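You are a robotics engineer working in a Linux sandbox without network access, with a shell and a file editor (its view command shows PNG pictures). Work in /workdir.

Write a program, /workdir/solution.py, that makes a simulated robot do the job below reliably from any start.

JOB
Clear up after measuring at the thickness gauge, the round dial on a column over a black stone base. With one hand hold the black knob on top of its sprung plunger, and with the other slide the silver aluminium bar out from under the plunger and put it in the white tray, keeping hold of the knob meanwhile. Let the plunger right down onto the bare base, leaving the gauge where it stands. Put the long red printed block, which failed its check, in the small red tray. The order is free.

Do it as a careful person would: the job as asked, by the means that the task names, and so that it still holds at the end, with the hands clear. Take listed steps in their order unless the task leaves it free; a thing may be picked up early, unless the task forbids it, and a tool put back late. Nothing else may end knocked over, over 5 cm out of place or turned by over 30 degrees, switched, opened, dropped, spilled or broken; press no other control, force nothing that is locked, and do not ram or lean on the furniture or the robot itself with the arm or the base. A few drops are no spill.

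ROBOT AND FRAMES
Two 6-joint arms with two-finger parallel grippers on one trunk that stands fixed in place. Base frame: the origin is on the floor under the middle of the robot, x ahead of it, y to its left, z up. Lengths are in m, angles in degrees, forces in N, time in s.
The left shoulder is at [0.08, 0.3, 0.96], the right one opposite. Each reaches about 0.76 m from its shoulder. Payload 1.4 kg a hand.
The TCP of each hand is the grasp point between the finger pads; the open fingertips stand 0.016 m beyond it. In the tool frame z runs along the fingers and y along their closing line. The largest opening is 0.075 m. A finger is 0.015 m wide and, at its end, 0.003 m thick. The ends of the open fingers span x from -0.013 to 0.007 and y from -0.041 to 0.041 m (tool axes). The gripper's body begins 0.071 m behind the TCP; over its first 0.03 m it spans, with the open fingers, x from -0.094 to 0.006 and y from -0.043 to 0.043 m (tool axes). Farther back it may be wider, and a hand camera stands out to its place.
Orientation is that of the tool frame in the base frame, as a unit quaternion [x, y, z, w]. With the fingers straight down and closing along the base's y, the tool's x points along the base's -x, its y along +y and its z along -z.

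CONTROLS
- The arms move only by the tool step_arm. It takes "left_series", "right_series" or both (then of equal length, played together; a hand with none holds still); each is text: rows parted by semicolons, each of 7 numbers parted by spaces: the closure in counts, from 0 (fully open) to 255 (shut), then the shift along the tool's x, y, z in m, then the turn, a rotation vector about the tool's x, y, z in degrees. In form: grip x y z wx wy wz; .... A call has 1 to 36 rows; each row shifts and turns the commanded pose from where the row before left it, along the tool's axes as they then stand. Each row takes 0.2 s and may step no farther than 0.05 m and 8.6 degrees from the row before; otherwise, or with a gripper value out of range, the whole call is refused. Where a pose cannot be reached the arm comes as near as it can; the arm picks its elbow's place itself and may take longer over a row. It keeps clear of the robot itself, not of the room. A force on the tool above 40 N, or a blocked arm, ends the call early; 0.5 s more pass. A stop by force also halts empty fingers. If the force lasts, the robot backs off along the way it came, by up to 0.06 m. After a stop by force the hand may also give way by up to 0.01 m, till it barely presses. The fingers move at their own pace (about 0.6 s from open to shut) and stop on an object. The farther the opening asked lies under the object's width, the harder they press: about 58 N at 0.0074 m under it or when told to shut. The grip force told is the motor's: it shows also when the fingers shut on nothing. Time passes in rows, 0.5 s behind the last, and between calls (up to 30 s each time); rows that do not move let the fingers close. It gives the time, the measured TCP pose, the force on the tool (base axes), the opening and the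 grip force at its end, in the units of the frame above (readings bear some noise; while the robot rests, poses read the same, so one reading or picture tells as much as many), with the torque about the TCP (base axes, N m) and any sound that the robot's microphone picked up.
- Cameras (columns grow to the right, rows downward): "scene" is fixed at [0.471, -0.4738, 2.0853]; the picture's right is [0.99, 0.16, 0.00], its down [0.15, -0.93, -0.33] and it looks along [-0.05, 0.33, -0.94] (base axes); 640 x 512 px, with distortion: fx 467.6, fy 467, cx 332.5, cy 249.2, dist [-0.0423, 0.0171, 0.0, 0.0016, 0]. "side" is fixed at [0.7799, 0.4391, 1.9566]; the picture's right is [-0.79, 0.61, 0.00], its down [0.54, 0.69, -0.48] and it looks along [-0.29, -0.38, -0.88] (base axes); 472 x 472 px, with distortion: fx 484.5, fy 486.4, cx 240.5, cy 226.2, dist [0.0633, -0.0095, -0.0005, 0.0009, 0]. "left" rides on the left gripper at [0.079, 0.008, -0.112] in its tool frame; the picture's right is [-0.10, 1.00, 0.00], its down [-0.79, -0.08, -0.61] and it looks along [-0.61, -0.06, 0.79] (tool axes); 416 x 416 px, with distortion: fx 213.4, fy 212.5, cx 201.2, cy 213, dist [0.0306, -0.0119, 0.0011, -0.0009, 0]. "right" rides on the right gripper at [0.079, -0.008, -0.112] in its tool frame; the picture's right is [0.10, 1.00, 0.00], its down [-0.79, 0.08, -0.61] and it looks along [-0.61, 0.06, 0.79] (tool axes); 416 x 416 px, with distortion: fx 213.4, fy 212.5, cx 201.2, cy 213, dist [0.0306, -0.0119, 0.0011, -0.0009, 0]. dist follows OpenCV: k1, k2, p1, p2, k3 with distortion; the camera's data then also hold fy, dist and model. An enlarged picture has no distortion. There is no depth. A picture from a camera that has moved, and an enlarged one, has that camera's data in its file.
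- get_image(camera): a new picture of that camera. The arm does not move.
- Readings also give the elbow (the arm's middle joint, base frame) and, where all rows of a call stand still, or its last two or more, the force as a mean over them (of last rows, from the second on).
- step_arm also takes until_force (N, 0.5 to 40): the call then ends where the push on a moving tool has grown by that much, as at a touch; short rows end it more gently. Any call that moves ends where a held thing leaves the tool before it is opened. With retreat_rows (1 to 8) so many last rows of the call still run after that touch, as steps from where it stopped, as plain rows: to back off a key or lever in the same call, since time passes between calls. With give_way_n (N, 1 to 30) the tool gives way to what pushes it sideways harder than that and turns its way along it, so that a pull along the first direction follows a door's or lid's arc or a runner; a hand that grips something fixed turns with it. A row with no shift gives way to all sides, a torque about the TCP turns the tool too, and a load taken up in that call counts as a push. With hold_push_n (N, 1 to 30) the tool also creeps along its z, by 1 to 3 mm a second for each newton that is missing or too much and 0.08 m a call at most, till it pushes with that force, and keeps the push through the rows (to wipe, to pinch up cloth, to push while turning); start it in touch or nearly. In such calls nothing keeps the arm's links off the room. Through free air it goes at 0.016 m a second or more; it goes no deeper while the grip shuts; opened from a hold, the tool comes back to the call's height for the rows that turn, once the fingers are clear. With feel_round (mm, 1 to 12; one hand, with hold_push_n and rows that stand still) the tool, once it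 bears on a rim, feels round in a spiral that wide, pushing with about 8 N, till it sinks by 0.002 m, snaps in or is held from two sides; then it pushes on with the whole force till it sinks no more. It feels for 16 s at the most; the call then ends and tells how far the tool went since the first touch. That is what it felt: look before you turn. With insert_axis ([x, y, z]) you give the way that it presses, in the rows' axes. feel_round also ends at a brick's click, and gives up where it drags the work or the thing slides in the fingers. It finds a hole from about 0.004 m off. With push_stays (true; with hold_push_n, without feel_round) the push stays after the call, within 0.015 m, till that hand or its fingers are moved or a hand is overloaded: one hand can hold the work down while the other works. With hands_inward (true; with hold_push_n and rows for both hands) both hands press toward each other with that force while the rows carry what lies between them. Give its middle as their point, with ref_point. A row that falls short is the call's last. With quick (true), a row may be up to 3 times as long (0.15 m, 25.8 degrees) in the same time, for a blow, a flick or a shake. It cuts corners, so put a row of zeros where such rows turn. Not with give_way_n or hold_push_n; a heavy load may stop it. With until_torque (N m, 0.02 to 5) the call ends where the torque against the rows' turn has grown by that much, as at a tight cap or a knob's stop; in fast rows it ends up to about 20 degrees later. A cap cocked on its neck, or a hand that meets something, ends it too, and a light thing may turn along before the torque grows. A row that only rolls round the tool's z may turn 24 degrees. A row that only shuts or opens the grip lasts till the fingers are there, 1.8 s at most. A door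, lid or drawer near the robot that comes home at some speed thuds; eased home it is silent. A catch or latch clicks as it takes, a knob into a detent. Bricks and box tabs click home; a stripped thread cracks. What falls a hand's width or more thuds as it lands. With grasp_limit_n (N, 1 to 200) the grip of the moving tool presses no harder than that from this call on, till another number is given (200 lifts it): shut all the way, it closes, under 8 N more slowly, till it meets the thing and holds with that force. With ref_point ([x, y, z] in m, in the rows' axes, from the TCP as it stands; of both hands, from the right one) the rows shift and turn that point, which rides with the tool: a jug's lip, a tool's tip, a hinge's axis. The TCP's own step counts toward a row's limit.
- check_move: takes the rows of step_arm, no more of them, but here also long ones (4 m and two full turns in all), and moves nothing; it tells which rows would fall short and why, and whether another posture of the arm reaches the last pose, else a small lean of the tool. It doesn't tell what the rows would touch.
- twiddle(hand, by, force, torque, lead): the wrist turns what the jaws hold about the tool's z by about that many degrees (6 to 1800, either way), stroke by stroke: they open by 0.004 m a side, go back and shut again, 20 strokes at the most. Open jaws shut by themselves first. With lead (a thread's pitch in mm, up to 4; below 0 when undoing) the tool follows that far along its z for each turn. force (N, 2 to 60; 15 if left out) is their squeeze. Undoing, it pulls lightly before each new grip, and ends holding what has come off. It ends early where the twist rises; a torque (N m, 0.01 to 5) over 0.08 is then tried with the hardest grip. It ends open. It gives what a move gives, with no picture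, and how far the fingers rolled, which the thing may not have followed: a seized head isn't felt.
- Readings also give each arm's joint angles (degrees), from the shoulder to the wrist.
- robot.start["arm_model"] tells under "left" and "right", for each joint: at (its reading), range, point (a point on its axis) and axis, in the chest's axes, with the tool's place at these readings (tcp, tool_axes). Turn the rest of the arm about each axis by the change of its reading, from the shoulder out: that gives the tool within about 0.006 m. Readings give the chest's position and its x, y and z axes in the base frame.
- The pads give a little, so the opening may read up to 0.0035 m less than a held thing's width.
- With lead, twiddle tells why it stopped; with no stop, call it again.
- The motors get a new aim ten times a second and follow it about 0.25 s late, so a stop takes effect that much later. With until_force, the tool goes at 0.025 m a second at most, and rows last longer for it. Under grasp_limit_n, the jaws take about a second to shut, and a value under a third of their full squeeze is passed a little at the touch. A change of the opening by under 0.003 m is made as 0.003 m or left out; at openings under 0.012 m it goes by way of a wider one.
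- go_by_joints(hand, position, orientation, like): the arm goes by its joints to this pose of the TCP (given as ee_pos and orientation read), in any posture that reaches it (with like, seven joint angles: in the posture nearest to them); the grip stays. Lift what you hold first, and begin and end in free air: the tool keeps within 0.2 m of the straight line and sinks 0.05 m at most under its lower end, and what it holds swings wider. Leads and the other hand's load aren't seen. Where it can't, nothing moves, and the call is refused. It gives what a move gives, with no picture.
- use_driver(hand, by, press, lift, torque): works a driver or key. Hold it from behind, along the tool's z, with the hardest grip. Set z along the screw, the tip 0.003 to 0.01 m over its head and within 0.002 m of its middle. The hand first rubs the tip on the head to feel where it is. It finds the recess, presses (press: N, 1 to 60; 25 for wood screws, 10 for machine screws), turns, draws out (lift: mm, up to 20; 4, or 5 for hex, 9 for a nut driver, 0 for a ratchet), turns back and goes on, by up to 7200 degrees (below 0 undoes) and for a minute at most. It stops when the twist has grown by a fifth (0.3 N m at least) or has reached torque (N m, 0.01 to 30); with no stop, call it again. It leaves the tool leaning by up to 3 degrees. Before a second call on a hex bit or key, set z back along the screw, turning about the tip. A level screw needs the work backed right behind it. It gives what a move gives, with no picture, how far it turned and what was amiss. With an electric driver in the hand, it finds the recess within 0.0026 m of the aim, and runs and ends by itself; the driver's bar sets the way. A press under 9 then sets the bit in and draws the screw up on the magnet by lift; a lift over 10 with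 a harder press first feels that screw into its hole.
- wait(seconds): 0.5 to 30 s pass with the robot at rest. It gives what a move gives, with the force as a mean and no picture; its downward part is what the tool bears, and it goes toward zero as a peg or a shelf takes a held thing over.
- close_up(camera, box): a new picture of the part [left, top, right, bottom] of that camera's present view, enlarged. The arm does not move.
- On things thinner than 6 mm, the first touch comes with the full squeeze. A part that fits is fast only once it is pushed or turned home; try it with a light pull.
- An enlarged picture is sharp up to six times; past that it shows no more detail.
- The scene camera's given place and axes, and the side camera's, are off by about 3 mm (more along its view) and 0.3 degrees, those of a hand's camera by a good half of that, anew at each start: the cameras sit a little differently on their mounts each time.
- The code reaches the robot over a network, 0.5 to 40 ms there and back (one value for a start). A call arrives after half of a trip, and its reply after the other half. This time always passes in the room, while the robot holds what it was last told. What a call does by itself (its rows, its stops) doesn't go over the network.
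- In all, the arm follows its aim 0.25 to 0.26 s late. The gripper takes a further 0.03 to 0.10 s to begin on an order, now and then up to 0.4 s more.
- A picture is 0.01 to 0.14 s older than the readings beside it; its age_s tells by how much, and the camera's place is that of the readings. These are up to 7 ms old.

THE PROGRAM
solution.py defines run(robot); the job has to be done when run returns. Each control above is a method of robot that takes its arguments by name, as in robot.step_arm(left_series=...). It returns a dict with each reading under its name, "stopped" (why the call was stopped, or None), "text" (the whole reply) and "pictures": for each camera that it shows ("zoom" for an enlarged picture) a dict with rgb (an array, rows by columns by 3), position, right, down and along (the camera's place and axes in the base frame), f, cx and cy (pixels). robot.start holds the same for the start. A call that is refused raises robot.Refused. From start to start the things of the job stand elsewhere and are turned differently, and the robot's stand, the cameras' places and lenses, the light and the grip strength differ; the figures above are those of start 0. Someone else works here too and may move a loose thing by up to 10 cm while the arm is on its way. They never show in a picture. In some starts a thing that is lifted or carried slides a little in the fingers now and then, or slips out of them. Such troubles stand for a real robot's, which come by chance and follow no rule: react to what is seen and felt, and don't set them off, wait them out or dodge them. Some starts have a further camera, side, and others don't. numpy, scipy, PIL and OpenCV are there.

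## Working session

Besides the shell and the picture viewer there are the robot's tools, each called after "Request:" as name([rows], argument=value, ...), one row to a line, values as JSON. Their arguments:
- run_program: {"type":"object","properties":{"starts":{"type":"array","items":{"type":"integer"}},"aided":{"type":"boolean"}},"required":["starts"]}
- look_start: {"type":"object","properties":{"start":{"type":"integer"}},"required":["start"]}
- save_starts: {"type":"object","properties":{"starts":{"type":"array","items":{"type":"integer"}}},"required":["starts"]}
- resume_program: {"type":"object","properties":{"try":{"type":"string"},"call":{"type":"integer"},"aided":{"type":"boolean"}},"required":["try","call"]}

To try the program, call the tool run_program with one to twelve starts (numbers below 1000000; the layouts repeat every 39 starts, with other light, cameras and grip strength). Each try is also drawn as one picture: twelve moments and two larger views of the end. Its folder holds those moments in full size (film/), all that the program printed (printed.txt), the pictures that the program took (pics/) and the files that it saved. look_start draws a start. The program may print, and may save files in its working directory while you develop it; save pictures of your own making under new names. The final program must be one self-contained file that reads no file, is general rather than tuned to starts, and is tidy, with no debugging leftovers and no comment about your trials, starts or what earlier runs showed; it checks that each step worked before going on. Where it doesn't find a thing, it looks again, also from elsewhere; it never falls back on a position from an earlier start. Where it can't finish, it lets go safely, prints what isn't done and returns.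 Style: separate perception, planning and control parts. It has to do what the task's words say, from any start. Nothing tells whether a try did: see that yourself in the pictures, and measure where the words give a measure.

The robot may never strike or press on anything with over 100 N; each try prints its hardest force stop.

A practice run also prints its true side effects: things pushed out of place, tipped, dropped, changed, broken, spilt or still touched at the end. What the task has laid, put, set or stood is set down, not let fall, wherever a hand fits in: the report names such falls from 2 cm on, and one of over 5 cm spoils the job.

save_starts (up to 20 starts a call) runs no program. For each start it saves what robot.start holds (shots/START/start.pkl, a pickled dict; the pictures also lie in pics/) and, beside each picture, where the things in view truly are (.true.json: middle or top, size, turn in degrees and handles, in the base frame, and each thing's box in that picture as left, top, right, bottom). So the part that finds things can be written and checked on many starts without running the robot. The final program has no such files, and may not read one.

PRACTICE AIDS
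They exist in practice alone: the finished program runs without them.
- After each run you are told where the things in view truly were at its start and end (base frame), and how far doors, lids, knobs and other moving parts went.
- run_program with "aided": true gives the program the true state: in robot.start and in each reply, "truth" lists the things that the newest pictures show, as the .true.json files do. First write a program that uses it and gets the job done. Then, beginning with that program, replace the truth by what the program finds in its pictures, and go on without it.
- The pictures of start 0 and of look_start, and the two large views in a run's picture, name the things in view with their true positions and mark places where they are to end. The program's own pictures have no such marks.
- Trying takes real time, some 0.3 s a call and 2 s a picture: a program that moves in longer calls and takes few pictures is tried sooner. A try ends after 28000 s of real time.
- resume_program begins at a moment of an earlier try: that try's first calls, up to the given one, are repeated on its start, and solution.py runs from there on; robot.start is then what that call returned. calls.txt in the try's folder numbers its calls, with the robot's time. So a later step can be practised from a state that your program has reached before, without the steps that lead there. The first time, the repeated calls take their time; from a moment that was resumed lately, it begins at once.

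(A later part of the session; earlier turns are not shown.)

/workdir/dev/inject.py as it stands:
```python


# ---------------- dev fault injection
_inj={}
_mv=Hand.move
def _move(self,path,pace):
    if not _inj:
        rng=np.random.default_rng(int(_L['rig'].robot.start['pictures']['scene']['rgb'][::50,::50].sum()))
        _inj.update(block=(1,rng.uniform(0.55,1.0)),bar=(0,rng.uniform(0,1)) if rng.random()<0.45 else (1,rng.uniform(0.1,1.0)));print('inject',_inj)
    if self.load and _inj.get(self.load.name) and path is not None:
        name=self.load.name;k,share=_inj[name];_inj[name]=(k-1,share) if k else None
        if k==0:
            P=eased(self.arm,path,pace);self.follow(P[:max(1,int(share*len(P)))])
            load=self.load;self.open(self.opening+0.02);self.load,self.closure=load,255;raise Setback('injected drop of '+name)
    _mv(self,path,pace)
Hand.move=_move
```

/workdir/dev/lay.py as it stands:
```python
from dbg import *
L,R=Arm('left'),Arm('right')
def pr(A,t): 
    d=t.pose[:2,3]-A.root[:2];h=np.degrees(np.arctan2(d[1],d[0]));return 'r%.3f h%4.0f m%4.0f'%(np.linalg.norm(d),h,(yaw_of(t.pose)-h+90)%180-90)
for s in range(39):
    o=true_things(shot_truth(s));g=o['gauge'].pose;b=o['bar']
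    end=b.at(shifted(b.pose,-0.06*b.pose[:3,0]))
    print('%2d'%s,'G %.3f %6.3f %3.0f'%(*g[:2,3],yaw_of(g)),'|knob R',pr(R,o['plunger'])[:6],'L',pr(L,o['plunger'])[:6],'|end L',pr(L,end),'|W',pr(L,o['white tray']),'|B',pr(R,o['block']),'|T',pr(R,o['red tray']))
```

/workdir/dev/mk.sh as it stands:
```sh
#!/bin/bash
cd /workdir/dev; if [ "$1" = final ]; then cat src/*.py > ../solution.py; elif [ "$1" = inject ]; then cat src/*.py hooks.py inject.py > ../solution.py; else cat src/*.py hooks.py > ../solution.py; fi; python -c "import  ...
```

```bash
cd /workdir/dev; export OMP_NUM_THREADS=1 OPENBLAS_NUM_THREADS=1; python lay.py | sed 's/|B.*//' 
```

```text
 0 G 0.530 -0.020   0 |knob R r0.519 L r0.542 |end L r0.508 h -29 m -61 |W r0.495 h   1 m  74 
 1 G 0.580  0.030   0 |knob R r0.588 L r0.557 |end L r0.531 h -22 m -68 |W r0.516 h  -1 m  18 
 2 G 0.530 -0.020   0 |knob R r0.519 L r0.542 |end L r0.508 h -29 m -61 |W r0.543 h -11 m  -1 
 3 G 0.530 -0.020   0 |knob R r0.519 L r0.542 |end L r0.508 h -29 m -61 |W r0.494 h  -5 m  34 
 4 G 0.580 -0.320   0 |knob R r0.487 L r0.788 |end L r0.738 h -48 m -42 |W r0.783 h -35 m -78 
 5 G 0.530  0.080   0 |knob R r0.579 L r0.489 |end L r0.467 h -19 m -71 |W r0.503 h   0 m  63 
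 6 G 0.530  0.080   0 |knob R r0.579 L r0.489 |end L r0.467 h -19 m -71 |W r0.502 h  -3 m  81 
 7 G 0.530 -0.370   0 |knob R r0.443 L r0.800 |end L r0.745 h -54 m -36 |W r0.790 h -41 m -52 
 8 G 0.530  0.030   0 |knob R r0.548 L r0.514 |end L r0.485 h -24 m -66 |W r0.531 h  -8 m  37 
 9 G 0.530  0.030   0 |knob R r0.548 L r0.514 |end L r0.485 h -24 m -66 |W r0.540 h  -6 m  67 
10 G 0.537 -0.354 -45 |knob R r0.455 L r0.777 |end L r0.774 h -49 m -86 |W r0.897 h -37 m  22 
11 G 0.530  0.030   0 |knob R r0.548 L r0.514 |end L r0.485 h -24 m -66 |W r0.576 h  -9 m  66 
12 G 0.530  0.030   0 |knob R r0.548 L r0.514 |end L r0.485 h -24 m -66 |W r0.579 h   5 m   7 
13 G 0.679 -0.424 -45 |knob R r0.604 L r0.920 |end L r0.922 h -45 m -90 |W r0.941 h -35 m  16 
14 G 0.530 -0.020   0 |knob R r0.519 L r0.542 |end L r0.508 h -29 m -61 |W r0.465 h   2 m  13 
15 G 0.530  0.080   0 |knob R r0.579 L r0.489 |end L r0.467 h -19 m -71 |W r0.473 h  10 m -32 
16 G 0.580  0.080   0 |knob R r0.618 L r0.534 |end L r0.514 h -17 m -73 |W r0.506 h  12 m   5 
17 G 0.630 -0.370   0 |knob R r0.542 L r0.859 |end L r0.809 h -48 m -42 |W r0.704 h -32 m  41 
18 G 0.530  0.030   0 |knob R r0.548 L r0.514 |end L r0.485 h -24 m -66 |W r0.631 h -10 m -82 
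19 G 0.530 -0.020   0 |knob R r0.519 L r0.542 |end L r0.508 h -29 m -61 |W r0.526 h  -7 m  13 
20 G 0.530  0.030   0 |knob R r0.548 L r0.514 |end L r0.485 h -24 m -66 |W r0.506 h  10 m  69 
21 G 0.530  0.030   0 |knob R r0.548 L r0.514 |end L r0.485 h -24 m -66 |W r0.506 h  12 m  -5 
22 G 0.580  0.030   0 |knob R r0.588 L r0.557 |end L r0.531 h -22 m -68 |W r0.620 h   7 m  21 
23 G 0.580  0.030   0 |knob R r0.588 L r0.557 |end L r0.531 h -22 m -68 |W r0.585 h   7 m  87 
24 G 0.580  0.030   0 |knob R r0.588 L r0.557 |end L r0.531 h -22 m -68 |W r0.564 h  -8 m  61 
25 G 0.530  0.030   0 |knob R r0.548 L r0.514 |end L r0.485 h -24 m -66 |W r0.484 h   5 m  29 
26 G 0.530 -0.020   0 |knob R r0.519 L r0.542 |end L r0.508 h -29 m -61 |W r0.459 h  -2 m  64 
27 G 0.580  0.030   0 |knob R r0.588 L r0.557 |end L r0.531 h -22 m -68 |W r0.556 h  -1 m  41 
28 G 0.530 -0.020   0 |knob R r0.519 L r0.542 |end L r0.508 h -29 m -61 |W r0.519 h   1 m  -9 
29 G 0.530  0.080   0 |knob R r0.579 L r0.489 |end L r0.467 h -19 m -71 |W r0.601 h  -5 m  34 
30 G 0.608 -0.283 -45 |knob R r0.526 L r0.767 |end L r0.774 h -42 m  87 |W r0.819 h -29 m  22 
31 G 0.530  0.030   0 |knob R r0.548 L r0.514 |end L r0.485 h -24 m -66 |W r0.484 h   0 m  15 
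32 G 0.580 -0.320   0 |knob R r0.487 L r0.788 |end L r0.738 h -48 m -42 |W r0.647 h -32 m  53 
33 G 0.530  0.030   0 |knob R r0.548 L r0.514 |end L r0.485 h -24 m -66 |W r0.566 h  -4 m -25 
34 G 0.530 -0.020   0 |knob R r0.519 L r0.542 |end L r0.508 h -29 m -61 |W r0.561 h  -2 m -76 
35 G 0.580  0.080   0 |knob R r0.618 L r0.534 |end L r0.514 h -17 m -73 |W r0.494 h  -8 m -75 
36 G 0.580  0.080   0 |knob R r0.618 L r0.534 |end L r0.514 h -17 m -73 |W r0.629 h  11 m  -8 
37 G 0.530  0.030   0 |knob R r0.548 L r0.514 |end L r0.485 h -24 m -66 |W r0.489 h  11 m  10 
38 G 0.580 -0.020   0 |knob R r0.562 L r0.583 |end L r0.552 h -27 m -63 |W r0.605 h  -1 m  12 
```

```bash
cd /workdir; python - <<'EOF'
import cv2,numpy as np
ims=[cv2.imread(f'shots/{s}/pics/000_scene.png') for s in (10,30,17,13)]
cv2.imwrite('view/a.png',np.vstack([np.hstack(ims[:2]),np.hstack(ims[2:])]))
EOF
```

```text
(no output)
```

View /workdir/view/a.png

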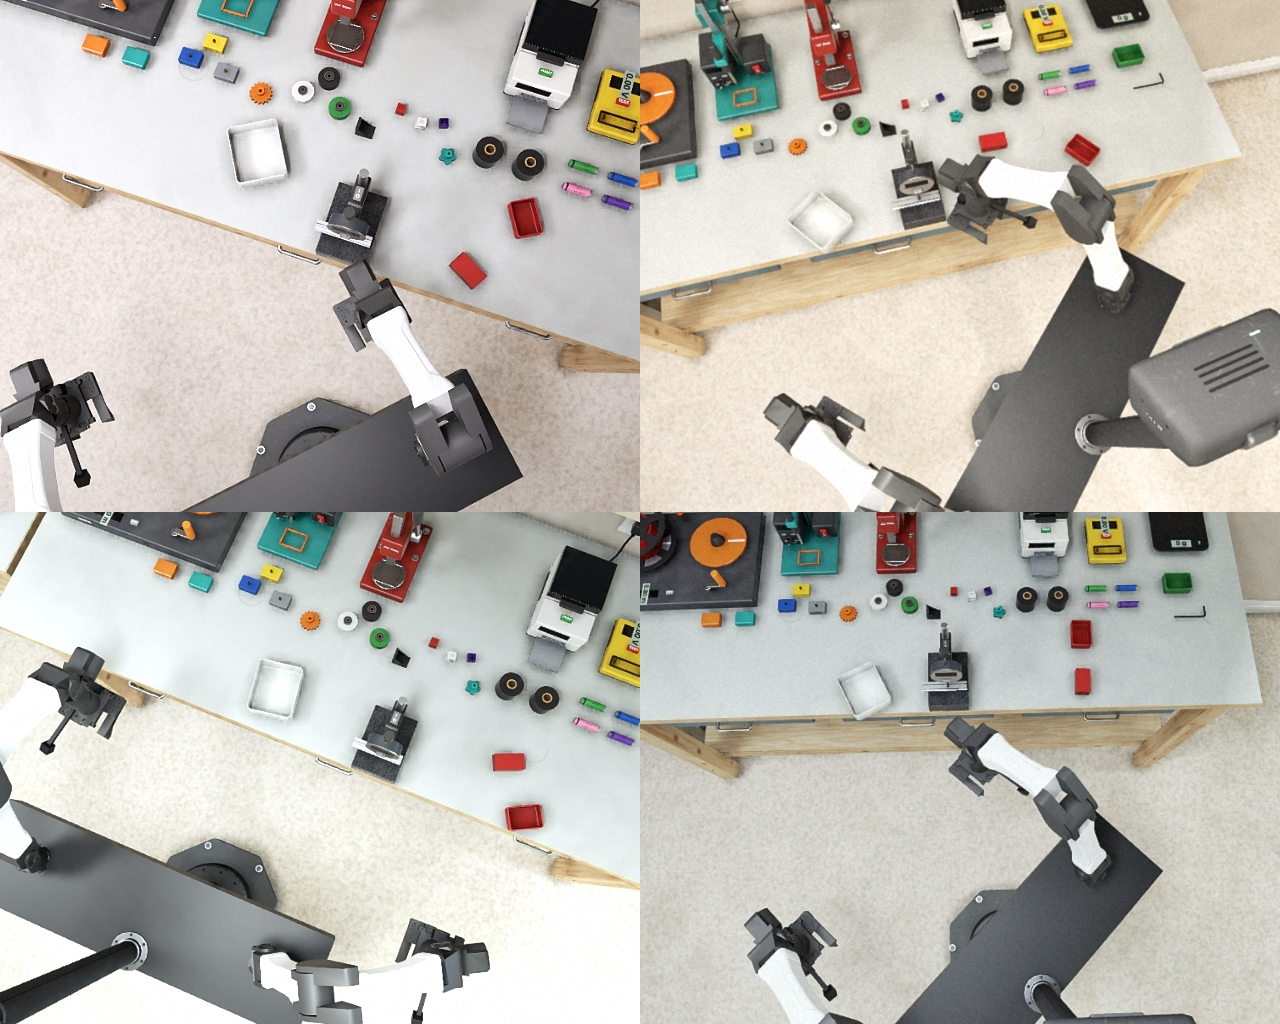

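```bash
cd /workdir/dev; ./mk.sh
```

```text
2600 ../solution.py
```

Request:
run_program(starts=[391,393,406,426,427,428,394,397,422,400,420,407], aided=true)

```text
start 391: the program ran to its end; ended at 206 s after 150 calls; force stops 0; side effects: none; picture: runs/018_start391/film.png
truly, at the start (base frame, m): thickness gauge lifting knob middle [0.547, 0.03, 1.087], slid to 0.0195 (shut 0.0, open 0.04); profile offcut middle [0.552, 0.04, 0.91], turned -90.0 degrees; flake tray middle [0.576, 0.287, 0.88], turned 107.0 degrees; rough printed block middle [0.62, -0.092, 0.872], turned -135.0 degrees; red parts tray middle [0.727, -0.277, 0.873], turned -67.0 degrees; thickness gauge zero button middle [0.53, 0.03, 1.003], slid to -0.0 (shut 0.0, open 0.003); thickness gauge middle [0.58, 0.03, 0.975], turned -90.0 degrees; assembly bench prints drawer middle [0.696, -0.42, 0.745], slid to 0.0 (shut 0.0, open 0.33); assembly bench fittings drawer middle [0.696, 0.13, 0.745], slid to 0.0 (shut 0.0, open 0.33); thickness gauge power switch middle [0.61, 0.03, 1.037], turned to -12.0 degrees (shut -12.0, open 12.0); printed gear middle [0.81, 0.32, 0.869], turned -90.0 degrees; battery cell middle [0.815, -0.41, 0.869], turned -90.0 degrees; ribbon roll middle [0.83, -0.29, 0.881], turned -90.0 degrees; printed knob middle [0.8, -0.12, 0.871], turned -90.0 degrees; ribbon roll middle [0.83, -0.2, 0.881], turned -90.0 degrees; printed housing middle [0.83, 0.41, 0.869], turned -90.0 degrees
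truly, at the end (base frame, m): thickness gauge lifting knob middle [0.547, 0.03, 1.067], slid to -0.0 (shut 0.0, open 0.04); profile offcut middle [0.579, 0.287, 0.874], turned -19.0 degrees; flake tray middle [0.576, 0.287, 0.88], turned 107.0 degrees; rough printed block middle [0.727, -0.276, 0.876], turned -155.0 degrees; red parts tray middle [0.727, -0.277, 0.873], turned -67.0 degrees; thickness gauge zero button middle [0.53, 0.03, 1.003], slid to -0.0 (shut 0.0, open 0.003); thickness gauge middle [0.58, 0.03, 0.975], turned -90.0 degrees; thickness gauge power switch middle [0.61, 0.03, 1.037], turned to -12.0 degrees (shut -12.0, open 12.0)
truly, parts that move: thickness gauge lifting knob slides from 0 (shut) to 40 (open) mm: 19.5 at the start, -0 to 33.4 on the way, -0 at the end; thickness gauge zero button slides from 0 (shut) to 3 (open) mm: -0 at the start, -0 to -0 on the way, -0 at the end; assembly bench prints drawer slides from 0 (shut) to 330 (open) mm: 0 at the start, 0 to 0 on the way, 0 at the end; assembly bench fittings drawer slides from 0 (shut) to 330 (open) mm: 0 at the start, 0 to 0 on the way, 0 at the end; thickness gauge power switch turns from -12 (shut) to 12 (open) degrees: -12 at the start, -12 to -12 on the way, -12 at the end; tag printer print button slides from 0 (shut) to 3 (open) mm: -0 at the start, -0 to -0 on the way, -0 at the end; second printed roller bearing slides from 0 (shut) to 6 (open) mm: 0 at the start, 0 to 0 on the way, 0 at the end; first printed roller bearing slides from 0 (shut) to 6 (open) mm: 0 at the start, 0 to 0 on the way, 0 at the end
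  22.2 the block is not where it was

start 393: the program ran to its end; ended at 221 s after 157 calls; force stops 0; side effects: none; picture: runs/018_start393/film.png
truly, at the start (base frame, m): thickness gauge lifting knob middle [0.497, -0.02, 1.087], slid to 0.0195 (shut 0.0, open 0.04); profile offcut middle [0.502, -0.01, 0.91], turned -90.0 degrees; flake tray middle [0.552, 0.258, 0.88], turned -61.0 degrees; rough printed block middle [0.674, -0.244, 0.872], turned -173.0 degrees; red parts tray middle [0.532, -0.374, 0.873], turned 4.0 degrees; thickness gauge middle [0.53, -0.02, 0.975], turned -90.0 degrees; thickness gauge zero button middle [0.48, -0.02, 1.003], slid to -0.0 (shut 0.0, open 0.003); assembly bench prints drawer middle [0.646, -0.47, 0.745], slid to 0.0 (shut 0.0, open 0.33); assembly bench fittings drawer middle [0.646, 0.08, 0.745], slid to 0.0 (shut 0.0, open 0.33); thickness gauge power switch middle [0.56, -0.02, 1.037], turned to -12.0 degrees (shut -12.0, open 12.0); printed gear middle [0.76, 0.27, 0.869], turned -90.0 degrees; printed knob middle [0.75, -0.17, 0.871], turned -90.0 degrees; ribbon roll middle [0.78, -0.34, 0.881], turned -90.0 degrees; ribbon roll middle [0.78, -0.25, 0.881], turned -90.0 degrees; printed housing middle [0.78, 0.36, 0.869], turned -90.0 degrees; battery cell middle [0.765, -0.46, 0.869], turned -90.0 degrees
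truly, at the end (base frame, m): thickness gauge lifting knob middle [0.497, -0.02, 1.067], slid to -0.0 (shut 0.0, open 0.04); profile offcut middle [0.559, 0.258, 0.874], turned -8.0 degrees; flake tray middle [0.552, 0.258, 0.88], turned -61.0 degrees; rough printed block middle [0.533, -0.377, 0.876], turned 91.0 degrees; red parts tray middle [0.532, -0.374, 0.873], turned 3.0 degrees; thickness gauge zero button middle [0.48, -0.02, 1.003], slid to -0.0 (shut 0.0, open 0.003); thickness gauge middle [0.53, -0.02, 0.975], turned -90.0 degrees; thickness gauge power switch middle [0.56, -0.02, 1.037], turned to -12.0 degrees (shut -12.0, open 12.0); printed gear middle [0.76, 0.27, 0.869], turned -90.0 degrees; assembly bench prints drawer middle [0.646, -0.47, 0.745], slid to 0.0 (shut 0.0, open 0.33)
truly, parts that move: thickness gauge lifting knob slides from 0 (shut) to 40 (open) mm: 19.5 at the start, -0 to 30.2 on the way, -0 at the end; thickness gauge zero button slides from 0 (shut) to 3 (open) mm: -0 at the start, -0 to -0 on the way, -0 at the end; assembly bench prints drawer slides from 0 (shut) to 330 (open) mm: 0 at the start, 0 to 0 on the way, 0 at the end; assembly bench fittings drawer slides from 0 (shut) to 330 (open) mm: 0 at the start, 0 to 0 on the way, 0 at the end; thickness gauge power switch turns from -12 (shut) to 12 (open) degrees: -12 at the start, -12 to -12 on the way, -12 at the end; second printed roller bearing slides from 0 (shut) to 6 (open) mm: 0 at the start, 0 to 0 on the way, 0 at the end; first printed roller bearing slides from 0 (shut) to 6 (open) mm: 0 at the start, 0 to 0 on the way, 0 at the end; third printed roller bearing slides from 0 (shut) to 6 (open) mm: 0 at the start, 0 to 0 on the way, 0 at the end
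  22.8 the block is not where it was

start 406: the program ran to its end; ended at 188 s after 154 calls; force stops 0; side effects: none; picture: runs/018_start406/film.png
truly, at the start (base frame, m): thickness gauge lifting knob middle [0.547, 0.08, 1.087], slid to 0.0195 (shut 0.0, open 0.04); profile offcut middle [0.552, 0.09, 0.91], turned -90.0 degrees; flake tray middle [0.555, 0.403, 0.88], turned 107.0 degrees; rough printed block middle [0.576, -0.189, 0.872], turned 139.0 degrees; red parts tray middle [0.697, -0.198, 0.873], turned 77.0 degrees; thickness gauge zero button middle [0.53, 0.08, 1.003], slid to -0.0 (shut 0.0, open 0.003); thickness gauge middle [0.58, 0.08, 0.975], turned -90.0 degrees; assembly bench prints drawer middle [0.696, -0.37, 0.745], slid to 0.0 (shut 0.0, open 0.33); thickness gauge power switch middle [0.61, 0.08, 1.037], turned to -12.0 degrees (shut -12.0, open 12.0); assembly bench fittings drawer middle [0.696, 0.18, 0.745], slid to 0.0 (shut 0.0, open 0.33); printed gear middle [0.81, 0.37, 0.869], turned -90.0 degrees; battery cell middle [0.815, -0.36, 0.869], turned -90.0 degrees; printed bracket middle [0.8, 0.12, 0.877], turned -90.0 degrees; ribbon roll middle [0.83, -0.24, 0.881], turned -90.0 degrees; first printed roller bearing middle [0.84, 0.28, 0.879], slid to 0.0 (shut 0.0, open 0.006); printed roller middle [0.84, 0.28, 0.868], turned -90.0 degrees
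truly, at the end (base frame, m): thickness gauge lifting knob middle [0.547, 0.08, 1.067], slid to -0.0 (shut 0.0, open 0.04); profile offcut middle [0.558, 0.403, 0.874], turned -13.0 degrees; flake tray middle [0.555, 0.403, 0.88], turned 107.0 degrees; rough printed block middle [0.696, -0.198, 0.876], turned 167.0 degrees; red parts tray middle [0.697, -0.198, 0.873], turned 77.0 degrees; thickness gauge zero button middle [0.53, 0.08, 1.003], slid to -0.0 (shut 0.0, open 0.003); thickness gauge middle [0.58, 0.08, 0.975], turned -90.0 degrees; thickness gauge power switch middle [0.61, 0.08, 1.037], turned to -12.0 degrees (shut -12.0, open 12.0)
truly, parts that move: thickness gauge lifting knob slides from 0 (shut) to 40 (open) mm: 19.5 at the start, -0 to 34.1 on the way, -0 at the end; thickness gauge zero button slides from 0 (shut) to 3 (open) mm: -0 at the start, -0 to -0 on the way, -0 at the end; assembly bench prints drawer slides from 0 (shut) to 330 (open) mm: 0 at the start, 0 to 0 on the way, 0 at the end; thickness gauge power switch turns from -12 (shut) to 12 (open) degrees: -12 at the start, -12 to -12 on the way, -12 at the end; assembly bench fittings drawer slides from 0 (shut) to 330 (open) mm: 0 at the start, 0 to 0 on the way, 0 at the end; first printed roller bearing slides from 0 (shut) to 6 (open) mm: 0 at the start, 0 to 0 on the way, 0 at the end; second printed roller bearing slides from 0 (shut) to 6 (open) mm: 0 at the start, 0 to 0 on the way, 0 at the end; third printed roller bearing slides from 0 (shut) to 6 (open) mm: 0 at the start, 0 to 0 on the way, 0 at the end

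start 426: the program ran to its end; ended at 309 s after 225 calls; force stops 0; side effects: none; picture: runs/018_start426/film.png
truly, at the start (base frame, m): thickness gauge lifting knob middle [0.547, 0.08, 1.087], slid to 0.0195 (shut 0.0, open 0.04); profile offcut middle [0.552, 0.09, 0.91], turned -90.0 degrees; flake tray middle [0.677, 0.423, 0.88], turned 93.0 degrees; rough printed block middle [0.728, -0.179, 0.872], turned 60.0 degrees; red parts tray middle [0.659, -0.312, 0.873], turned -65.0 degrees; thickness gauge zero button middle [0.53, 0.08, 1.003], slid to -0.0 (shut 0.0, open 0.003); thickness gauge middle [0.58, 0.08, 0.975], turned -90.0 degrees; assembly bench prints drawer middle [0.696, -0.37, 0.745], slid to 0.0 (shut 0.0, open 0.33); thickness gauge power switch middle [0.61, 0.08, 1.037], turned to -12.0 degrees (shut -12.0, open 12.0); assembly bench fittings drawer middle [0.696, 0.18, 0.745], slid to 0.0 (shut 0.0, open 0.33); printed gear middle [0.81, 0.37, 0.869], turned -90.0 degrees; battery cell middle [0.815, -0.36, 0.869], turned -90.0 degrees; ribbon roll middle [0.83, -0.24, 0.881], turned -90.0 degrees; printed bracket middle [0.8, 0.12, 0.877], turned -90.0 degrees; first printed roller bearing middle [0.84, 0.28, 0.879], slid to 0.0 (shut 0.0, open 0.006); printed roller middle [0.84, 0.28, 0.868], turned -90.0 degrees
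truly, at the end (base frame, m): thickness gauge lifting knob middle [0.547, 0.08, 1.067], slid to -0.0 (shut 0.0, open 0.04); profile offcut middle [0.68, 0.425, 0.874], turned 33.0 degrees; flake tray middle [0.679, 0.424, 0.88], turned 93.0 degrees; rough printed block middle [0.658, -0.312, 0.876], turned 25.0 degrees; red parts tray middle [0.659, -0.312, 0.873], turned -65.0 degrees; thickness gauge zero button middle [0.53, 0.08, 1.003], slid to -0.0 (shut 0.0, open 0.003); thickness gauge middle [0.58, 0.08, 0.975], turned -90.0 degrees; thickness gauge power switch middle [0.61, 0.08, 1.037], turned to -12.0 degrees (shut -12.0, open 12.0)
truly, parts that move: thickness gauge lifting knob slides from 0 (shut) to 40 (open) mm: 19.5 at the start, 0 to 31.5 on the way, -0 at the end; thickness gauge zero button slides from 0 (shut) to 3 (open) mm: -0 at the start, -0 to -0 on the way, -0 at the end; assembly bench prints drawer slides from 0 (shut) to 330 (open) mm: 0 at the start, 0 to 0 on the way, 0 at the end; thickness gauge power switch turns from -12 (shut) to 12 (open) degrees: -12 at the start, -12 to -12 on the way, -12 at the end; assembly bench fittings drawer slides from 0 (shut) to 330 (open) mm: 0 at the start, 0 to 0 on the way, 0 at the end; first printed roller bearing slides from 0 (shut) to 6 (open) mm: 0 at the start, 0 to 0 on the way, 0 at the end; second printed roller bearing slides from 0 (shut) to 6 (open) mm: 0 at the start, 0 to 0 on the way, 0 at the end; third printed roller bearing slides from 0 (shut) to 6 (open) mm: 0 at the start, 0 to 0 on the way, 0 at the end
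 195.8 the left arm was stopped: stopped in row 2 (left hand): the held thing left the tool; the 
 267.1 something is in the way of the left hand

start 427: the program ran to its end; ended at 222 s after 163 calls; force stops 0; side effects: none; picture: runs/018_start427/film.png
truly, at the start (base frame, m): thickness gauge lifting knob middle [0.497, 0.03, 1.087], slid to 0.0195 (shut 0.0, open 0.04); profile offcut middle [0.502, 0.04, 0.91], turned -90.0 degrees; flake tray middle [0.54, 0.391, 0.88], turned -69.0 degrees; rough printed block middle [0.551, -0.156, 0.872], turned -103.0 degrees; red parts tray middle [0.513, -0.452, 0.873], turned 14.0 degrees; thickness gauge middle [0.53, 0.03, 0.975], turned -90.0 degrees; thickness gauge zero button middle [0.48, 0.03, 1.003], slid to -0.0 (shut 0.0, open 0.003); assembly bench prints drawer middle [0.646, -0.42, 0.745], slid to 0.0 (shut 0.0, open 0.33); assembly bench fittings drawer middle [0.646, 0.13, 0.745], slid to 0.0 (shut 0.0, open 0.33); thickness gauge power switch middle [0.56, 0.03, 1.037], turned to -12.0 degrees (shut -12.0, open 12.0); printed gear middle [0.76, 0.32, 0.869], turned -90.0 degrees; ribbon roll middle [0.78, -0.29, 0.881], turned -90.0 degrees; battery cell middle [0.765, -0.41, 0.869], turned -90.0 degrees; ribbon roll middle [0.78, -0.2, 0.881], turned -90.0 degrees; printed knob middle [0.75, -0.12, 0.871], turned -90.0 degrees; printed housing middle [0.78, 0.41, 0.869], turned -90.0 degrees
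truly, at the end (base frame, m): thickness gauge lifting knob middle [0.497, 0.03, 1.067], slid to -0.0 (shut 0.0, open 0.04); profile offcut middle [0.542, 0.392, 0.874], turned -8.0 degrees; flake tray middle [0.54, 0.391, 0.88], turned -69.0 degrees; rough printed block middle [0.516, -0.452, 0.876], turned -77.0 degrees; red parts tray middle [0.517, -0.45, 0.873], turned 13.0 degrees; thickness gauge zero button middle [0.48, 0.03, 1.003], slid to -0.0 (shut 0.0, open 0.003); thickness gauge middle [0.53, 0.03, 0.975], turned -90.0 degrees; thickness gauge power switch middle [0.56, 0.03, 1.037], turned to -12.0 degrees (shut -12.0, open 12.0); assembly bench prints drawer middle [0.646, -0.42, 0.745], slid to 0.0 (shut 0.0, open 0.33); assembly bench fittings drawer middle [0.646, 0.13, 0.745], slid to 0.0 (shut 0.0, open 0.33); printed gear middle [0.76, 0.32, 0.869], turned -90.0 degrees
truly, parts that move: thickness gauge lifting knob slides from 0 (shut) to 40 (open) mm: 19.5 at the start, -0 to 31.6 on the way, -0 at the end; thickness gauge zero button slides from 0 (shut) to 3 (open) mm: -0 at the start, -0 to -0 on the way, -0 at the end; assembly bench prints drawer slides from 0 (shut) to 330 (open) mm: 0 at the start, 0 to 0 on the way, 0 at the end; assembly bench fittings drawer slides from 0 (shut) to 330 (open) mm: 0 at the start, 0 to 0 on the way, 0 at the end; thickness gauge power switch turns from -12 (shut) to 12 (open) degrees: -12 at the start, -12 to -12 on the way, -12 at the end; second printed roller bearing slides from 0 (shut) to 6 (open) mm: 0 at the start, 0 to 0 on the way, 0 at the end; first printed roller bearing slides from 0 (shut) to 6 (open) mm: 0 at the start, 0 to 0 on the way, 0 at the end; third printed roller bearing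 slides from 0 (shut) to 6 (open) mm: 0 at the start, 0 to 0 on the way, 0 at the end
  22.2 the block is not where it was

start 428: the program ran to its end; ended at 326 s after 231 calls; force stops 0; side effects: none; picture: runs/018_start428/film.png
truly, at the start (base frame, m): thickness gauge lifting knob middle [0.547, -0.02, 1.087], slid to 0.0195 (shut 0.0, open 0.04); profile offcut middle [0.552, -0.01, 0.91], turned -90.0 degrees; flake tray middle [0.665, 0.287, 0.88], turned 101.0 degrees; rough printed block middle [0.722, -0.261, 0.872], turned 140.0 degrees; red parts tray middle [0.693, -0.372, 0.873], turned -20.0 degrees; thickness gauge zero button middle [0.53, -0.02, 1.003], slid to -0.0 (shut 0.0, open 0.003); thickness gauge middle [0.58, -0.02, 0.975], turned -90.0 degrees; assembly bench prints drawer middle [0.696, -0.47, 0.745], slid to 0.0 (shut 0.0, open 0.33); thickness gauge power switch middle [0.61, -0.02, 1.037], turned to -12.0 degrees (shut -12.0, open 12.0); assembly bench fittings drawer middle [0.696, 0.08, 0.745], slid to 0.0 (shut 0.0, open 0.33); printed gear middle [0.81, 0.27, 0.869], turned -90.0 degrees; printed knob middle [0.8, -0.17, 0.871], turned -90.0 degrees; ribbon roll middle [0.83, -0.34, 0.881], turned -90.0 degrees; ribbon roll middle [0.83, -0.25, 0.881], turned -90.0 degrees; printed housing middle [0.83, 0.36, 0.869], turned -90.0 degrees; battery cell middle [0.815, -0.46, 0.869], turned -90.0 degrees
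truly, at the end (base frame, m): thickness gauge lifting knob middle [0.547, -0.02, 1.067], slid to -0.0 (shut 0.0, open 0.04); profile offcut middle [0.668, 0.29, 0.874], turned -26.0 degrees; flake tray middle [0.665, 0.287, 0.88], turned 101.0 degrees; rough printed block middle [0.686, -0.373, 0.876], turned 72.0 degrees; red parts tray middle [0.689, -0.37, 0.873], turned -18.0 degrees; thickness gauge zero button middle [0.53, -0.02, 1.003], slid to -0.0 (shut 0.0, open 0.003); thickness gauge middle [0.58, -0.02, 0.975], turned -90.0 degrees; thickness gauge power switch middle [0.61, -0.02, 1.037], turned to -12.0 degrees (shut -12.0, open 12.0)
truly, parts that move: thickness gauge lifting knob slides from 0 (shut) to 40 (open) mm: 19.5 at the start, -0 to 33.1 on the way, -0 at the end; thickness gauge zero button slides from 0 (shut) to 3 (open) mm: -0 at the start, -0 to -0 on the way, -0 at the end; assembly bench prints drawer slides from 0 (shut) to 330 (open) mm: 0 at the start, 0 to 0 on the way, 0 at the end; thickness gauge power switch turns from -12 (shut) to 12 (open) degrees: -12 at the start, -12 to -12 on the way, -12 at the end; assembly bench fittings drawer slides from 0 (shut) to 330 (open) mm: 0 at the start, 0 to 0 on the way, 0 at the end; tag printer print button slides from 0 (shut) to 3 (open) mm: -0 at the start, -0 to -0 on the way, -0 at the end; cell tester cradle spring contact slides from 0 (shut) to 5 (open) mm: -0 at the start, -0 to -0 on the way, -0 at the end; tag printer power switch turns from -12 (shut) to 12 (open) degrees: -12 at the start, -12 to -12 on the way, -12 at the end
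  22.4 the block is not where it was

start 394: the program ran to its end; ended at 411 s after 291 calls; force stops 0; side effects: reject tray was pushed out of place; picture: runs/018_start394/film.png
truly, at the start (base frame, m): thickness gauge lifting knob middle [0.547, -0.32, 1.087], slid to 0.0195 (shut 0.0, open 0.04); profile offcut middle [0.552, -0.31, 0.91], turned -90.0 degrees; flake tray middle [0.699, -0.152, 0.88], turned -23.0 degrees; rough printed block middle [0.622, -0.587, 0.872], turned 72.0 degrees; red parts tray middle [0.621, -0.712, 0.873], turned 180.0 degrees; thickness gauge middle [0.58, -0.32, 0.975], turned -90.0 degrees; assembly bench swatches drawer middle [0.696, 0.33, 0.745], slid to 0.0 (shut 0.0, open 0.33); thickness gauge power switch middle [0.61, -0.32, 1.037], turned to -12.0 degrees (shut -12.0, open 12.0); flexible printed bumper middle [0.8, 0.27, 0.87]; assembly bench fittings drawer middle [0.696, -0.22, 0.745], slid to 0.0 (shut 0.0, open 0.33)
truly, at the end (base frame, m): thickness gauge lifting knob middle [0.547, -0.32, 1.067], slid to -0.0 (shut 0.0, open 0.04); profile offcut middle [0.605, -0.316, 0.91], turned -48.0 degrees; flake tray middle [0.7, -0.154, 0.88], turned -23.0 degrees; rough printed block middle [0.546, -0.683, 0.876], turned 93.0 degrees; red parts tray middle [0.547, -0.687, 0.873], turned -178.0 degrees; thickness gauge zero button middle [0.53, -0.32, 1.003], slid to -0.0 (shut 0.0, open 0.003); thickness gauge power switch middle [0.61, -0.32, 1.037], turned to -12.0 degrees (shut -12.0, open 12.0); thickness gauge middle [0.58, -0.32, 0.975], turned -90.0 degrees; assembly bench swatches drawer middle [0.696, 0.33, 0.745], slid to 0.0 (shut 0.0, open 0.33)
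truly, parts that move: thickness gauge lifting knob slides from 0 (shut) to 40 (open) mm: 19.5 at the start, -0 to 34.4 on the way, -0 at the end; assembly bench swatches drawer slides from 0 (shut) to 330 (open) mm: 0 at the start, 0 to 0 on the way, 0 at the end; thickness gauge power switch turns from -12 (shut) to 12 (open) degrees: -12 at the start, -12 to -12 on the way, -12 at the end; assembly bench fittings drawer slides from 0 (shut) to 330 (open) mm: 0 at the start, 0 to 0 on the way, 0 at the end; assembly bench prints drawer slides from 0 (shut) to 330 (open) mm: 0 at the start, 0 to 0 on the way, 0 at the end; cell tester cradle spring contact slides from 0 (shut) to 5 (open) mm: -0 at the start, -0 to -0 on the way, -0 at the end; second printed roller bearing slides from 0 (shut) to 6 (open) mm: 0 at the start, 0 to 0 on the way, 0 at the end; first printed roller bearing slides from 0 (shut) to 6 (open) mm: 0 at the start, 0 to 0 on the way, 0 at the end
  79.3 the red tray is not where it was
  85.3 the red tray is not where it was
  91.2 the red tray is not where it was
  97.2 the red tray is not where it was
 103.1 the red tray is not where it was
 109.0 the red tray is not where it was
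 115.0 the red tray is not where it was
 121.0 the red tray is not where it was
 127.0 the red tray is not where it was
 132.8 the red tray is not where it was
NOT DONE putting the block in the red tray the red tray is not where it was
 263.6 the bar is not squarely between the fingers
 320.7 the bar or the white tray is out of reach
 320.7 the bar is out of reach
 320.7 the bar or the white tray is out of reach
 320.7 the bar is out of reach
 320.7 the bar or the white tray is out of reach
 320.7 the bar is out of reach
 320.7 the bar or the white tray is out of reach
 320.7 the bar is out of reach
 320.7 the bar or the white tray is out of reach
 320.7 the bar is out of reach
 320.7 the bar or the white tray is out of reach
 320.7 the bar is out of reach
 320.7 the bar or the white tray is out of reach
 320.7 the bar is out of reach
 320.7 the bar or the white tray is out of reach
 320.7 the bar is out of reach
 320.7 the bar or the white tray is out of reach
 320.7 the bar is out of reach
NOT DONE putting the bar in the white tray the bar is out of reach

start 397: the program ran to its end; ended at 1196 s after 846 calls; force stops 0; side effects: none; picture: runs/018_start397/film.png
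truly, at the start (base frame, m): thickness gauge lifting knob middle [0.497, -0.37, 1.087], slid to 0.0195 (shut 0.0, open 0.04); profile offcut middle [0.502, -0.36, 0.91], turned -90.0 degrees; flake tray middle [0.656, -0.219, 0.88], turned 177.0 degrees; rough printed block middle [0.665, -0.595, 0.872], turned -144.0 degrees; red parts tray middle [0.596, -0.72, 0.873], turned -164.0 degrees; assembly bench swatches drawer middle [0.646, 0.28, 0.745], slid to 0.0 (shut 0.0, open 0.33); thickness gauge middle [0.53, -0.37, 0.975], turned -90.0 degrees
truly, at the end (base frame, m): thickness gauge lifting knob middle [0.497, -0.37, 1.067], slid to -0.0 (shut 0.0, open 0.04); profile offcut middle [0.557, -0.371, 0.91], turned -52.0 degrees; flake tray middle [0.656, -0.221, 0.88], turned 176.0 degrees; rough printed block middle [0.572, -0.703, 0.876], turned 125.0 degrees; red parts tray middle [0.571, -0.702, 0.873], turned -143.0 degrees; thickness gauge zero button middle [0.48, -0.37, 1.003], slid to -0.0 (shut 0.0, open 0.003); thickness gauge power switch middle [0.56, -0.37, 1.037], turned to -12.0 degrees (shut -12.0, open 12.0); thickness gauge middle [0.53, -0.37, 0.975], turned -90.0 degrees; assembly bench fittings drawer middle [0.646, -0.27, 0.745], slid to 0.0 (shut 0.0, open 0.33); assembly bench swatches drawer middle [0.646, 0.28, 0.745], slid to 0.0 (shut 0.0, open 0.33); printed bracket middle [0.75, -0.33, 0.877], turned -90.0 degrees; flexible printed bumper middle [0.75, 0.32, 0.87]; flexible printed bumper middle [0.75, 0.22, 0.87]
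truly, parts that move: thickness gauge lifting knob slides from 0 (shut) to 40 (open) mm: 19.5 at the start, -0 to 32.8 on the way, -0 at the end; assembly bench swatches drawer slides from 0 (shut) to 330 (open) mm: 0 at the start, 0 to 0 on the way, 0 at the end; thickness gauge power switch turns from -12 (shut) to 12 (open) degrees: -12 at the start, -12 to -12 on the way, -12 at the end; assembly bench fittings drawer slides from 0 (shut) to 330 (open) mm: 0 at the start, 0 to 0 on the way, 0 at the end; assembly bench prints drawer slides from 0 (shut) to 330 (open) mm: 0 at the start, 0 to 0 on the way, 0 at the end; second printed roller bearing slides from 0 (shut) to 6 (open) mm: 0 at the start, 0 to 0 on the way, 0 at the end; first printed roller bearing slides from 0 (shut) to 6 (open) mm: 0 at the start, 0 to 0 on the way, 0 at the end; third printed roller bearing slides from 0 (shut) to 6 (open) mm: 0 at the start, 0 to 0 on the way, 0 at the end
  29.4 the block is not where it was
 206.4 the block does not lie in the red tray
 349.9 the block does not lie in the red tray
 496.5 the block does not lie in the red tray
 644.1 the block does not lie in the red tray
 775.6 there is no good place for the block
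1009.8 the bar is not squarely between the fingers
1108.6 the bar or the white tray is out of reach
1108.6 the bar is out of reach
1108.6 the bar or the white tray is out of reach
1108.6 the bar is out of reach
1108.6 the bar or the white tray is out of reach
1108.6 the bar is out of reach
1108.6 the bar or the white tray is out of reach
1108.6 the bar is out of reach
1108.6 the bar or the white tray is out of reach
1108.6 the bar is out of reach
1108.6 the bar or the white tray is out of reach
1108.6 the bar is out of reach
1108.6 the bar or the white tray is out of reach
1108.6 the bar is out of reach
1108.6 the bar or the white tray is out of reach
1108.6 the bar is out of reach
1108.6 the bar or the white tray is out of reach
1108.6 the bar is out of reach
NOT DONE putting the bar in the white tray the bar is out of reach

start 422: the program ran to its end; ended at 297 s after 201 calls; force stops 0; side effects: none; picture: runs/018_start422/film.png
truly, at the start (base frame, m): thickness gauge lifting knob middle [0.547, -0.32, 1.087], slid to 0.0195 (shut 0.0, open 0.04); profile offcut middle [0.552, -0.31, 0.91], turned -90.0 degrees; flake tray middle [0.611, -0.04, 0.88], turned 111.0 degrees; rough printed block middle [0.554, -0.512, 0.872], turned 37.0 degrees; red parts tray middle [0.647, -0.713, 0.873], turned 24.0 degrees; thickness gauge zero button middle [0.53, -0.32, 1.003], slid to -0.0 (shut 0.0, open 0.003); thickness gauge middle [0.58, -0.32, 0.975], turned -90.0 degrees; assembly bench swatches drawer middle [0.696, 0.33, 0.745], slid to 0.0 (shut 0.0, open 0.33); thickness gauge power switch middle [0.61, -0.32, 1.037], turned to -12.0 degrees (shut -12.0, open 12.0); flexible printed bumper middle [0.8, 0.27, 0.87]; assembly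 bench fittings drawer middle [0.696, -0.22, 0.745], slid to 0.0 (shut 0.0, open 0.33)
truly, at the end (base frame, m): thickness gauge lifting knob middle [0.547, -0.32, 1.067], slid to -0.0 (shut 0.0, open 0.04); profile offcut middle [0.612, -0.039, 0.874], turned -10.0 degrees; flake tray middle [0.611, -0.04, 0.88], turned 111.0 degrees; rough printed block middle [0.62, -0.691, 0.876], turned 93.0 degrees; red parts tray middle [0.62, -0.691, 0.873], turned 0.0 degrees; thickness gauge zero button middle [0.53, -0.32, 1.003], slid to -0.0 (shut 0.0, open 0.003); thickness gauge middle [0.58, -0.32, 0.975], turned -90.0 degrees; thickness gauge power switch middle [0.61, -0.32, 1.037], turned to -12.0 degrees (shut -12.0, open 12.0); assembly bench swatches drawer middle [0.696, 0.33, 0.745], slid to 0.0 (shut 0.0, open 0.33)
truly, parts that move: thickness gauge lifting knob slides from 0 (shut) to 40 (open) mm: 19.5 at the start, -0 to 34 on the way, -0 at the end; thickness gauge zero button slides from 0 (shut) to 3 (open) mm: -0 at the start, -0 to -0 on the way, -0 at the end; assembly bench swatches drawer slides from 0 (shut) to 330 (open) mm: 0 at the start, 0 to 0 on the way, 0 at the end; thickness gauge power switch turns from -12 (shut) to 12 (open) degrees: -12 at the start, -12 to -12 on the way, -12 at the end; assembly bench fittings drawer slides from 0 (shut) to 330 (open) mm: 0 at the start, 0 to 0 on the way, 0 at the end; assembly bench prints drawer slides from 0 (shut) to 330 (open) mm: 0 at the start, 0 to 0 on the way, 0 at the end; cell tester cradle spring contact slides from 0 (shut) to 5 (open) mm: -0 at the start, -0 to -0 on the way, -0 at the end; second printed roller bearing slides from 0 (shut) to 6 (open) mm: 0 at the start,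 0 to 0 on the way, 0 at the end
   5.2 the block or the red tray is out of reach
  69.5 the block is not where it was

start 400: the program ran to its end; ended at 122 s after 101 calls; force stops 0; side effects: none; picture: runs/018_start400/film.png
truly, at the start (base frame, m): thickness gauge lifting knob middle [0.514, -0.33, 1.087], slid to 0.0195 (shut 0.0, open 0.04); profile offcut middle [0.525, -0.327, 0.91], turned -135.0 degrees; flake tray middle [0.774, -0.243, 0.88], turned -105.0 degrees; rough printed block middle [0.342, -0.53, 0.872], turned -74.0 degrees; red parts tray middle [0.387, -0.694, 0.873], turned 164.0 degrees; thickness gauge zero button middle [0.502, -0.319, 1.003], slid to -0.0 (shut 0.0, open 0.003); thickness gauge middle [0.537, -0.354, 0.975], turned -135.0 degrees; thickness gauge power switch middle [0.558, -0.374, 1.037], turned to -12.0 degrees (shut -12.0, open 12.0); assembly bench fittings drawer middle [0.69, -0.365, 0.745], slid to 0.0 (shut 0.0, open 0.33); printed knob middle [0.587, -0.615, 0.871], turned -135.0 degrees
truly, at the end (base frame, m): thickness gauge lifting knob middle [0.514, -0.33, 1.087], slid to 0.0195 (shut 0.0, open 0.04); profile offcut middle [0.525, -0.327, 0.91], turned -135.0 degrees; flake tray middle [0.774, -0.243, 0.88], turned -105.0 degrees; rough printed block middle [0.342, -0.53, 0.872], turned -74.0 degrees; red parts tray middle [0.387, -0.694, 0.873], turned 164.0 degrees; thickness gauge zero button middle [0.502, -0.319, 1.003], slid to -0.0 (shut 0.0, open 0.003); thickness gauge power switch middle [0.558, -0.374, 1.037], turned to -12.0 degrees (shut -12.0, open 12.0); thickness gauge middle [0.537, -0.354, 0.975], turned -135.0 degrees; printed knob middle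 [0.587, -0.615, 0.871], turned -135.0 degrees
truly, parts that move: thickness gauge lifting knob slides from 0 (shut) to 40 (open) mm: 19.5 at the start, 19.5 to 19.5 on the way, 19.5 at the end; thickness gauge zero button slides from 0 (shut) to 3 (open) mm: -0 at the start, -0 to -0 on the way, -0 at the end; thickness gauge power switch turns from -12 (shut) to 12 (open) degrees: -12 at the start, -12 to -12 on the way, -12 at the end; assembly bench fittings drawer slides from 0 (shut) to 330 (open) mm: 0 at the start, 0 to 0 on the way, 0 at the end; assembly bench prints drawer slides from 0 (shut) to 330 (open) mm: 0 at the start, 0 to 0 on the way, 0 at the end
  27.0 the red tray is not where it was
  37.3 the red tray is not where it was
  47.3 the red tray is not where it was
  57.1 the red tray is not where it was
  66.7 the red tray is not where it was
  76.5 the red tray is not where it was
  86.4 the red tray is not where it was
  96.5 the red tray is not where it was
 106.4 the red tray is not where it was
 116.1 the red tray is not where it was
NOT DONE putting the block in the red tray the red tray is not where it was
 116.1 the hands cannot reach both the knob and the bar
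NOT DONE clearing the gauge the hands cannot reach both the knob and the bar

start 420: the program ran to its end; ended at 60 s after 48 calls; force stops 0; side effects: none; picture: runs/018_start420/film.png
truly, at the start (base frame, m): thickness gauge lifting knob middle [0.585, -0.26, 1.087], slid to 0.0195 (shut 0.0, open 0.04); profile offcut middle [0.596, -0.257, 0.91], turned -135.0 degrees; flake tray middle [0.779, -0.093, 0.88], turned 83.0 degrees; rough printed block middle [0.528, -0.522, 0.872], turned 133.0 degrees; red parts tray middle [0.31, -0.625, 0.873], turned 171.0 degrees; thickness gauge middle [0.608, -0.283, 0.975], turned -135.0 degrees; thickness gauge zero button middle [0.573, -0.248, 1.003], slid to -0.0 (shut 0.0, open 0.003); thickness gauge power switch middle [0.629, -0.304, 1.037], turned to -12.0 degrees (shut -12.0, open 12.0); printed knob middle [0.658, -0.544, 0.871], turned -135.0 degrees; assembly bench fittings drawer middle [0.761, -0.294, 0.745], slid to 0.0 (shut 0.0, open 0.33); ribbon roll middle [0.622, -0.622, 0.881], turned -135.0 degrees; assembly bench prints drawer middle [0.372, -0.683, 0.745], slid to 0.0 (shut 0.0, open 0.33); printed bracket middle [0.792, -0.41, 0.877], turned -135.0 degrees; ribbon roll middle [0.559, -0.686, 0.881], turned -135.0 degrees; layer-shifted test cube middle [0.749, -0.525, 0.87], turned -126.0 degrees; unfinished test cube middle [0.728, -0.573, 0.867], turned -117.0 degrees
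truly, at the end (base frame, m): thickness gauge lifting knob middle [0.585, -0.26, 1.087], slid to 0.0195 (shut 0.0, open 0.04); profile offcut middle [0.596, -0.257, 0.91], turned -135.0 degrees; flake tray middle [0.779, -0.093, 0.88], turned 83.0 degrees; rough printed block middle [0.311, -0.629, 0.876], turned 80.0 degrees; red parts tray middle [0.312, -0.625, 0.873], turned 171.0 degrees; thickness gauge zero button middle [0.573, -0.248, 1.003], slid to -0.0 (shut 0.0, open 0.003); thickness gauge power switch middle [0.629, -0.304, 1.037], turned to -12.0 degrees (shut -12.0, open 12.0); thickness gauge middle [0.608, -0.283, 0.975], turned -135.0 degrees; printed knob middle [0.658, -0.544, 0.871], turned -135.0 degrees
truly, parts that move: thickness gauge lifting knob slides from 0 (shut) to 40 (open) mm: 19.5 at the start, 19.5 to 19.5 on the way, 19.5 at the end; thickness gauge zero button slides from 0 (shut) to 3 (open) mm: -0 at the start, -0 to -0 on the way, -0 at the end; thickness gauge power switch turns from -12 (shut) to 12 (open) degrees: -12 at the start, -12 to -12 on the way, -12 at the end; assembly bench fittings drawer slides from 0 (shut) to 330 (open) mm: 0 at the start, 0 to 0 on the way, 0 at the end; assembly bench prints drawer slides from 0 (shut) to 330 (open) mm: 0 at the start, 0 to 0 on the way, 0 at the end; tag printer power switch turns from -12 (shut) to 12 (open) degrees: -12 at the start, -12 to -12 on the way, -12 at the end
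  50.3 the hands cannot reach both the knob and the bar
NOT DONE clearing the gauge the hands cannot reach both the knob and the bar

start 407: the program ran to its end; ended at 31 s after 33 calls; force stops 0; side effects: none; picture: runs/018_start407/film.png
truly, at the start (base frame, m): thickness gauge lifting knob middle [0.597, -0.37, 1.087], slid to 0.0195 (shut 0.0, open 0.04); profile offcut middle [0.602, -0.36, 0.91], turned -90.0 degrees; flake tray middle [0.656, -0.075, 0.88], turned 99.0 degrees; rough printed block middle [0.704, -0.662, 0.872], turned -157.0 degrees; red parts tray middle [0.592, -0.74, 0.873], turned 117.0 degrees; assembly bench swatches drawer middle [0.746, 0.28, 0.745], slid to 0.0 (shut 0.0, open 0.33)
truly, at the end (base frame, m): thickness gauge lifting knob middle [0.597, -0.37, 1.087], slid to 0.0195 (shut 0.0, open 0.04); profile offcut middle [0.602, -0.36, 0.91], turned -90.0 degrees; flake tray middle [0.656, -0.075, 0.88], turned 99.0 degrees; rough printed block middle [0.704, -0.662, 0.872], turned -157.0 degrees; red parts tray middle [0.592, -0.74, 0.873], turned 117.0 degrees; thickness gauge zero button middle [0.58, -0.37, 1.003], slid to -0.0 (shut 0.0, open 0.003); thickness gauge middle [0.63, -0.37, 0.975], turned -90.0 degrees; thickness gauge power switch middle [0.66, -0.37, 1.037], turned to -12.0 degrees (shut -12.0, open 12.0)
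truly, parts that move: thickness gauge lifting knob slides from 0 (shut) to 40 (open) mm: 19.5 at the start, 19.5 to 19.5 on the way, 19.5 at the end; assembly bench swatches drawer slides from 0 (shut) to 330 (open) mm: 0 at the start, 0 to 0 on the way, 0 at the end; thickness gauge zero button slides from 0 (shut) to 3 (open) mm: -0 at the start, -0 to -0 on the way, -0 at the end; thickness gauge power switch turns from -12 (shut) to 12 (open) degrees: -12 at the start, -12 to -12 on the way, -12 at the end
   8.7 the block or the red tray is out of reach
   8.7 the block is out of reach
   8.7 the block or the red tray is out of reach
   8.7 the block is out of reach
   8.7 the block or the red tray is out of reach
   8.7 the block is out of reach
   8.7 the block or the red tray is out of reach
   8.7 the block is out of reach
   8.7 the block or the red tray is out of reach
   8.7 the block is out of reach
   8.7 the block or the red tray is out of reach
   8.7 the block is out of reach
   8.7 the block or the red tray is out of reach
   8.7 the block is out of reach
   8.7 the block or the red tray is out of reach
   8.7 the block is out of reach
   8.7 the block or the red tray is out of reach
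   8.7 the block is out of reach
   8.7 the block or the red tray is out of reach
   8.7 the block is out of reach
NOT DONE putting the block in the red tray the block is out of reach
   8.7 the hands cannot reach both the knob and the bar
NOT DONE clearing the gauge the hands cannot reach both the knob and the bar
```

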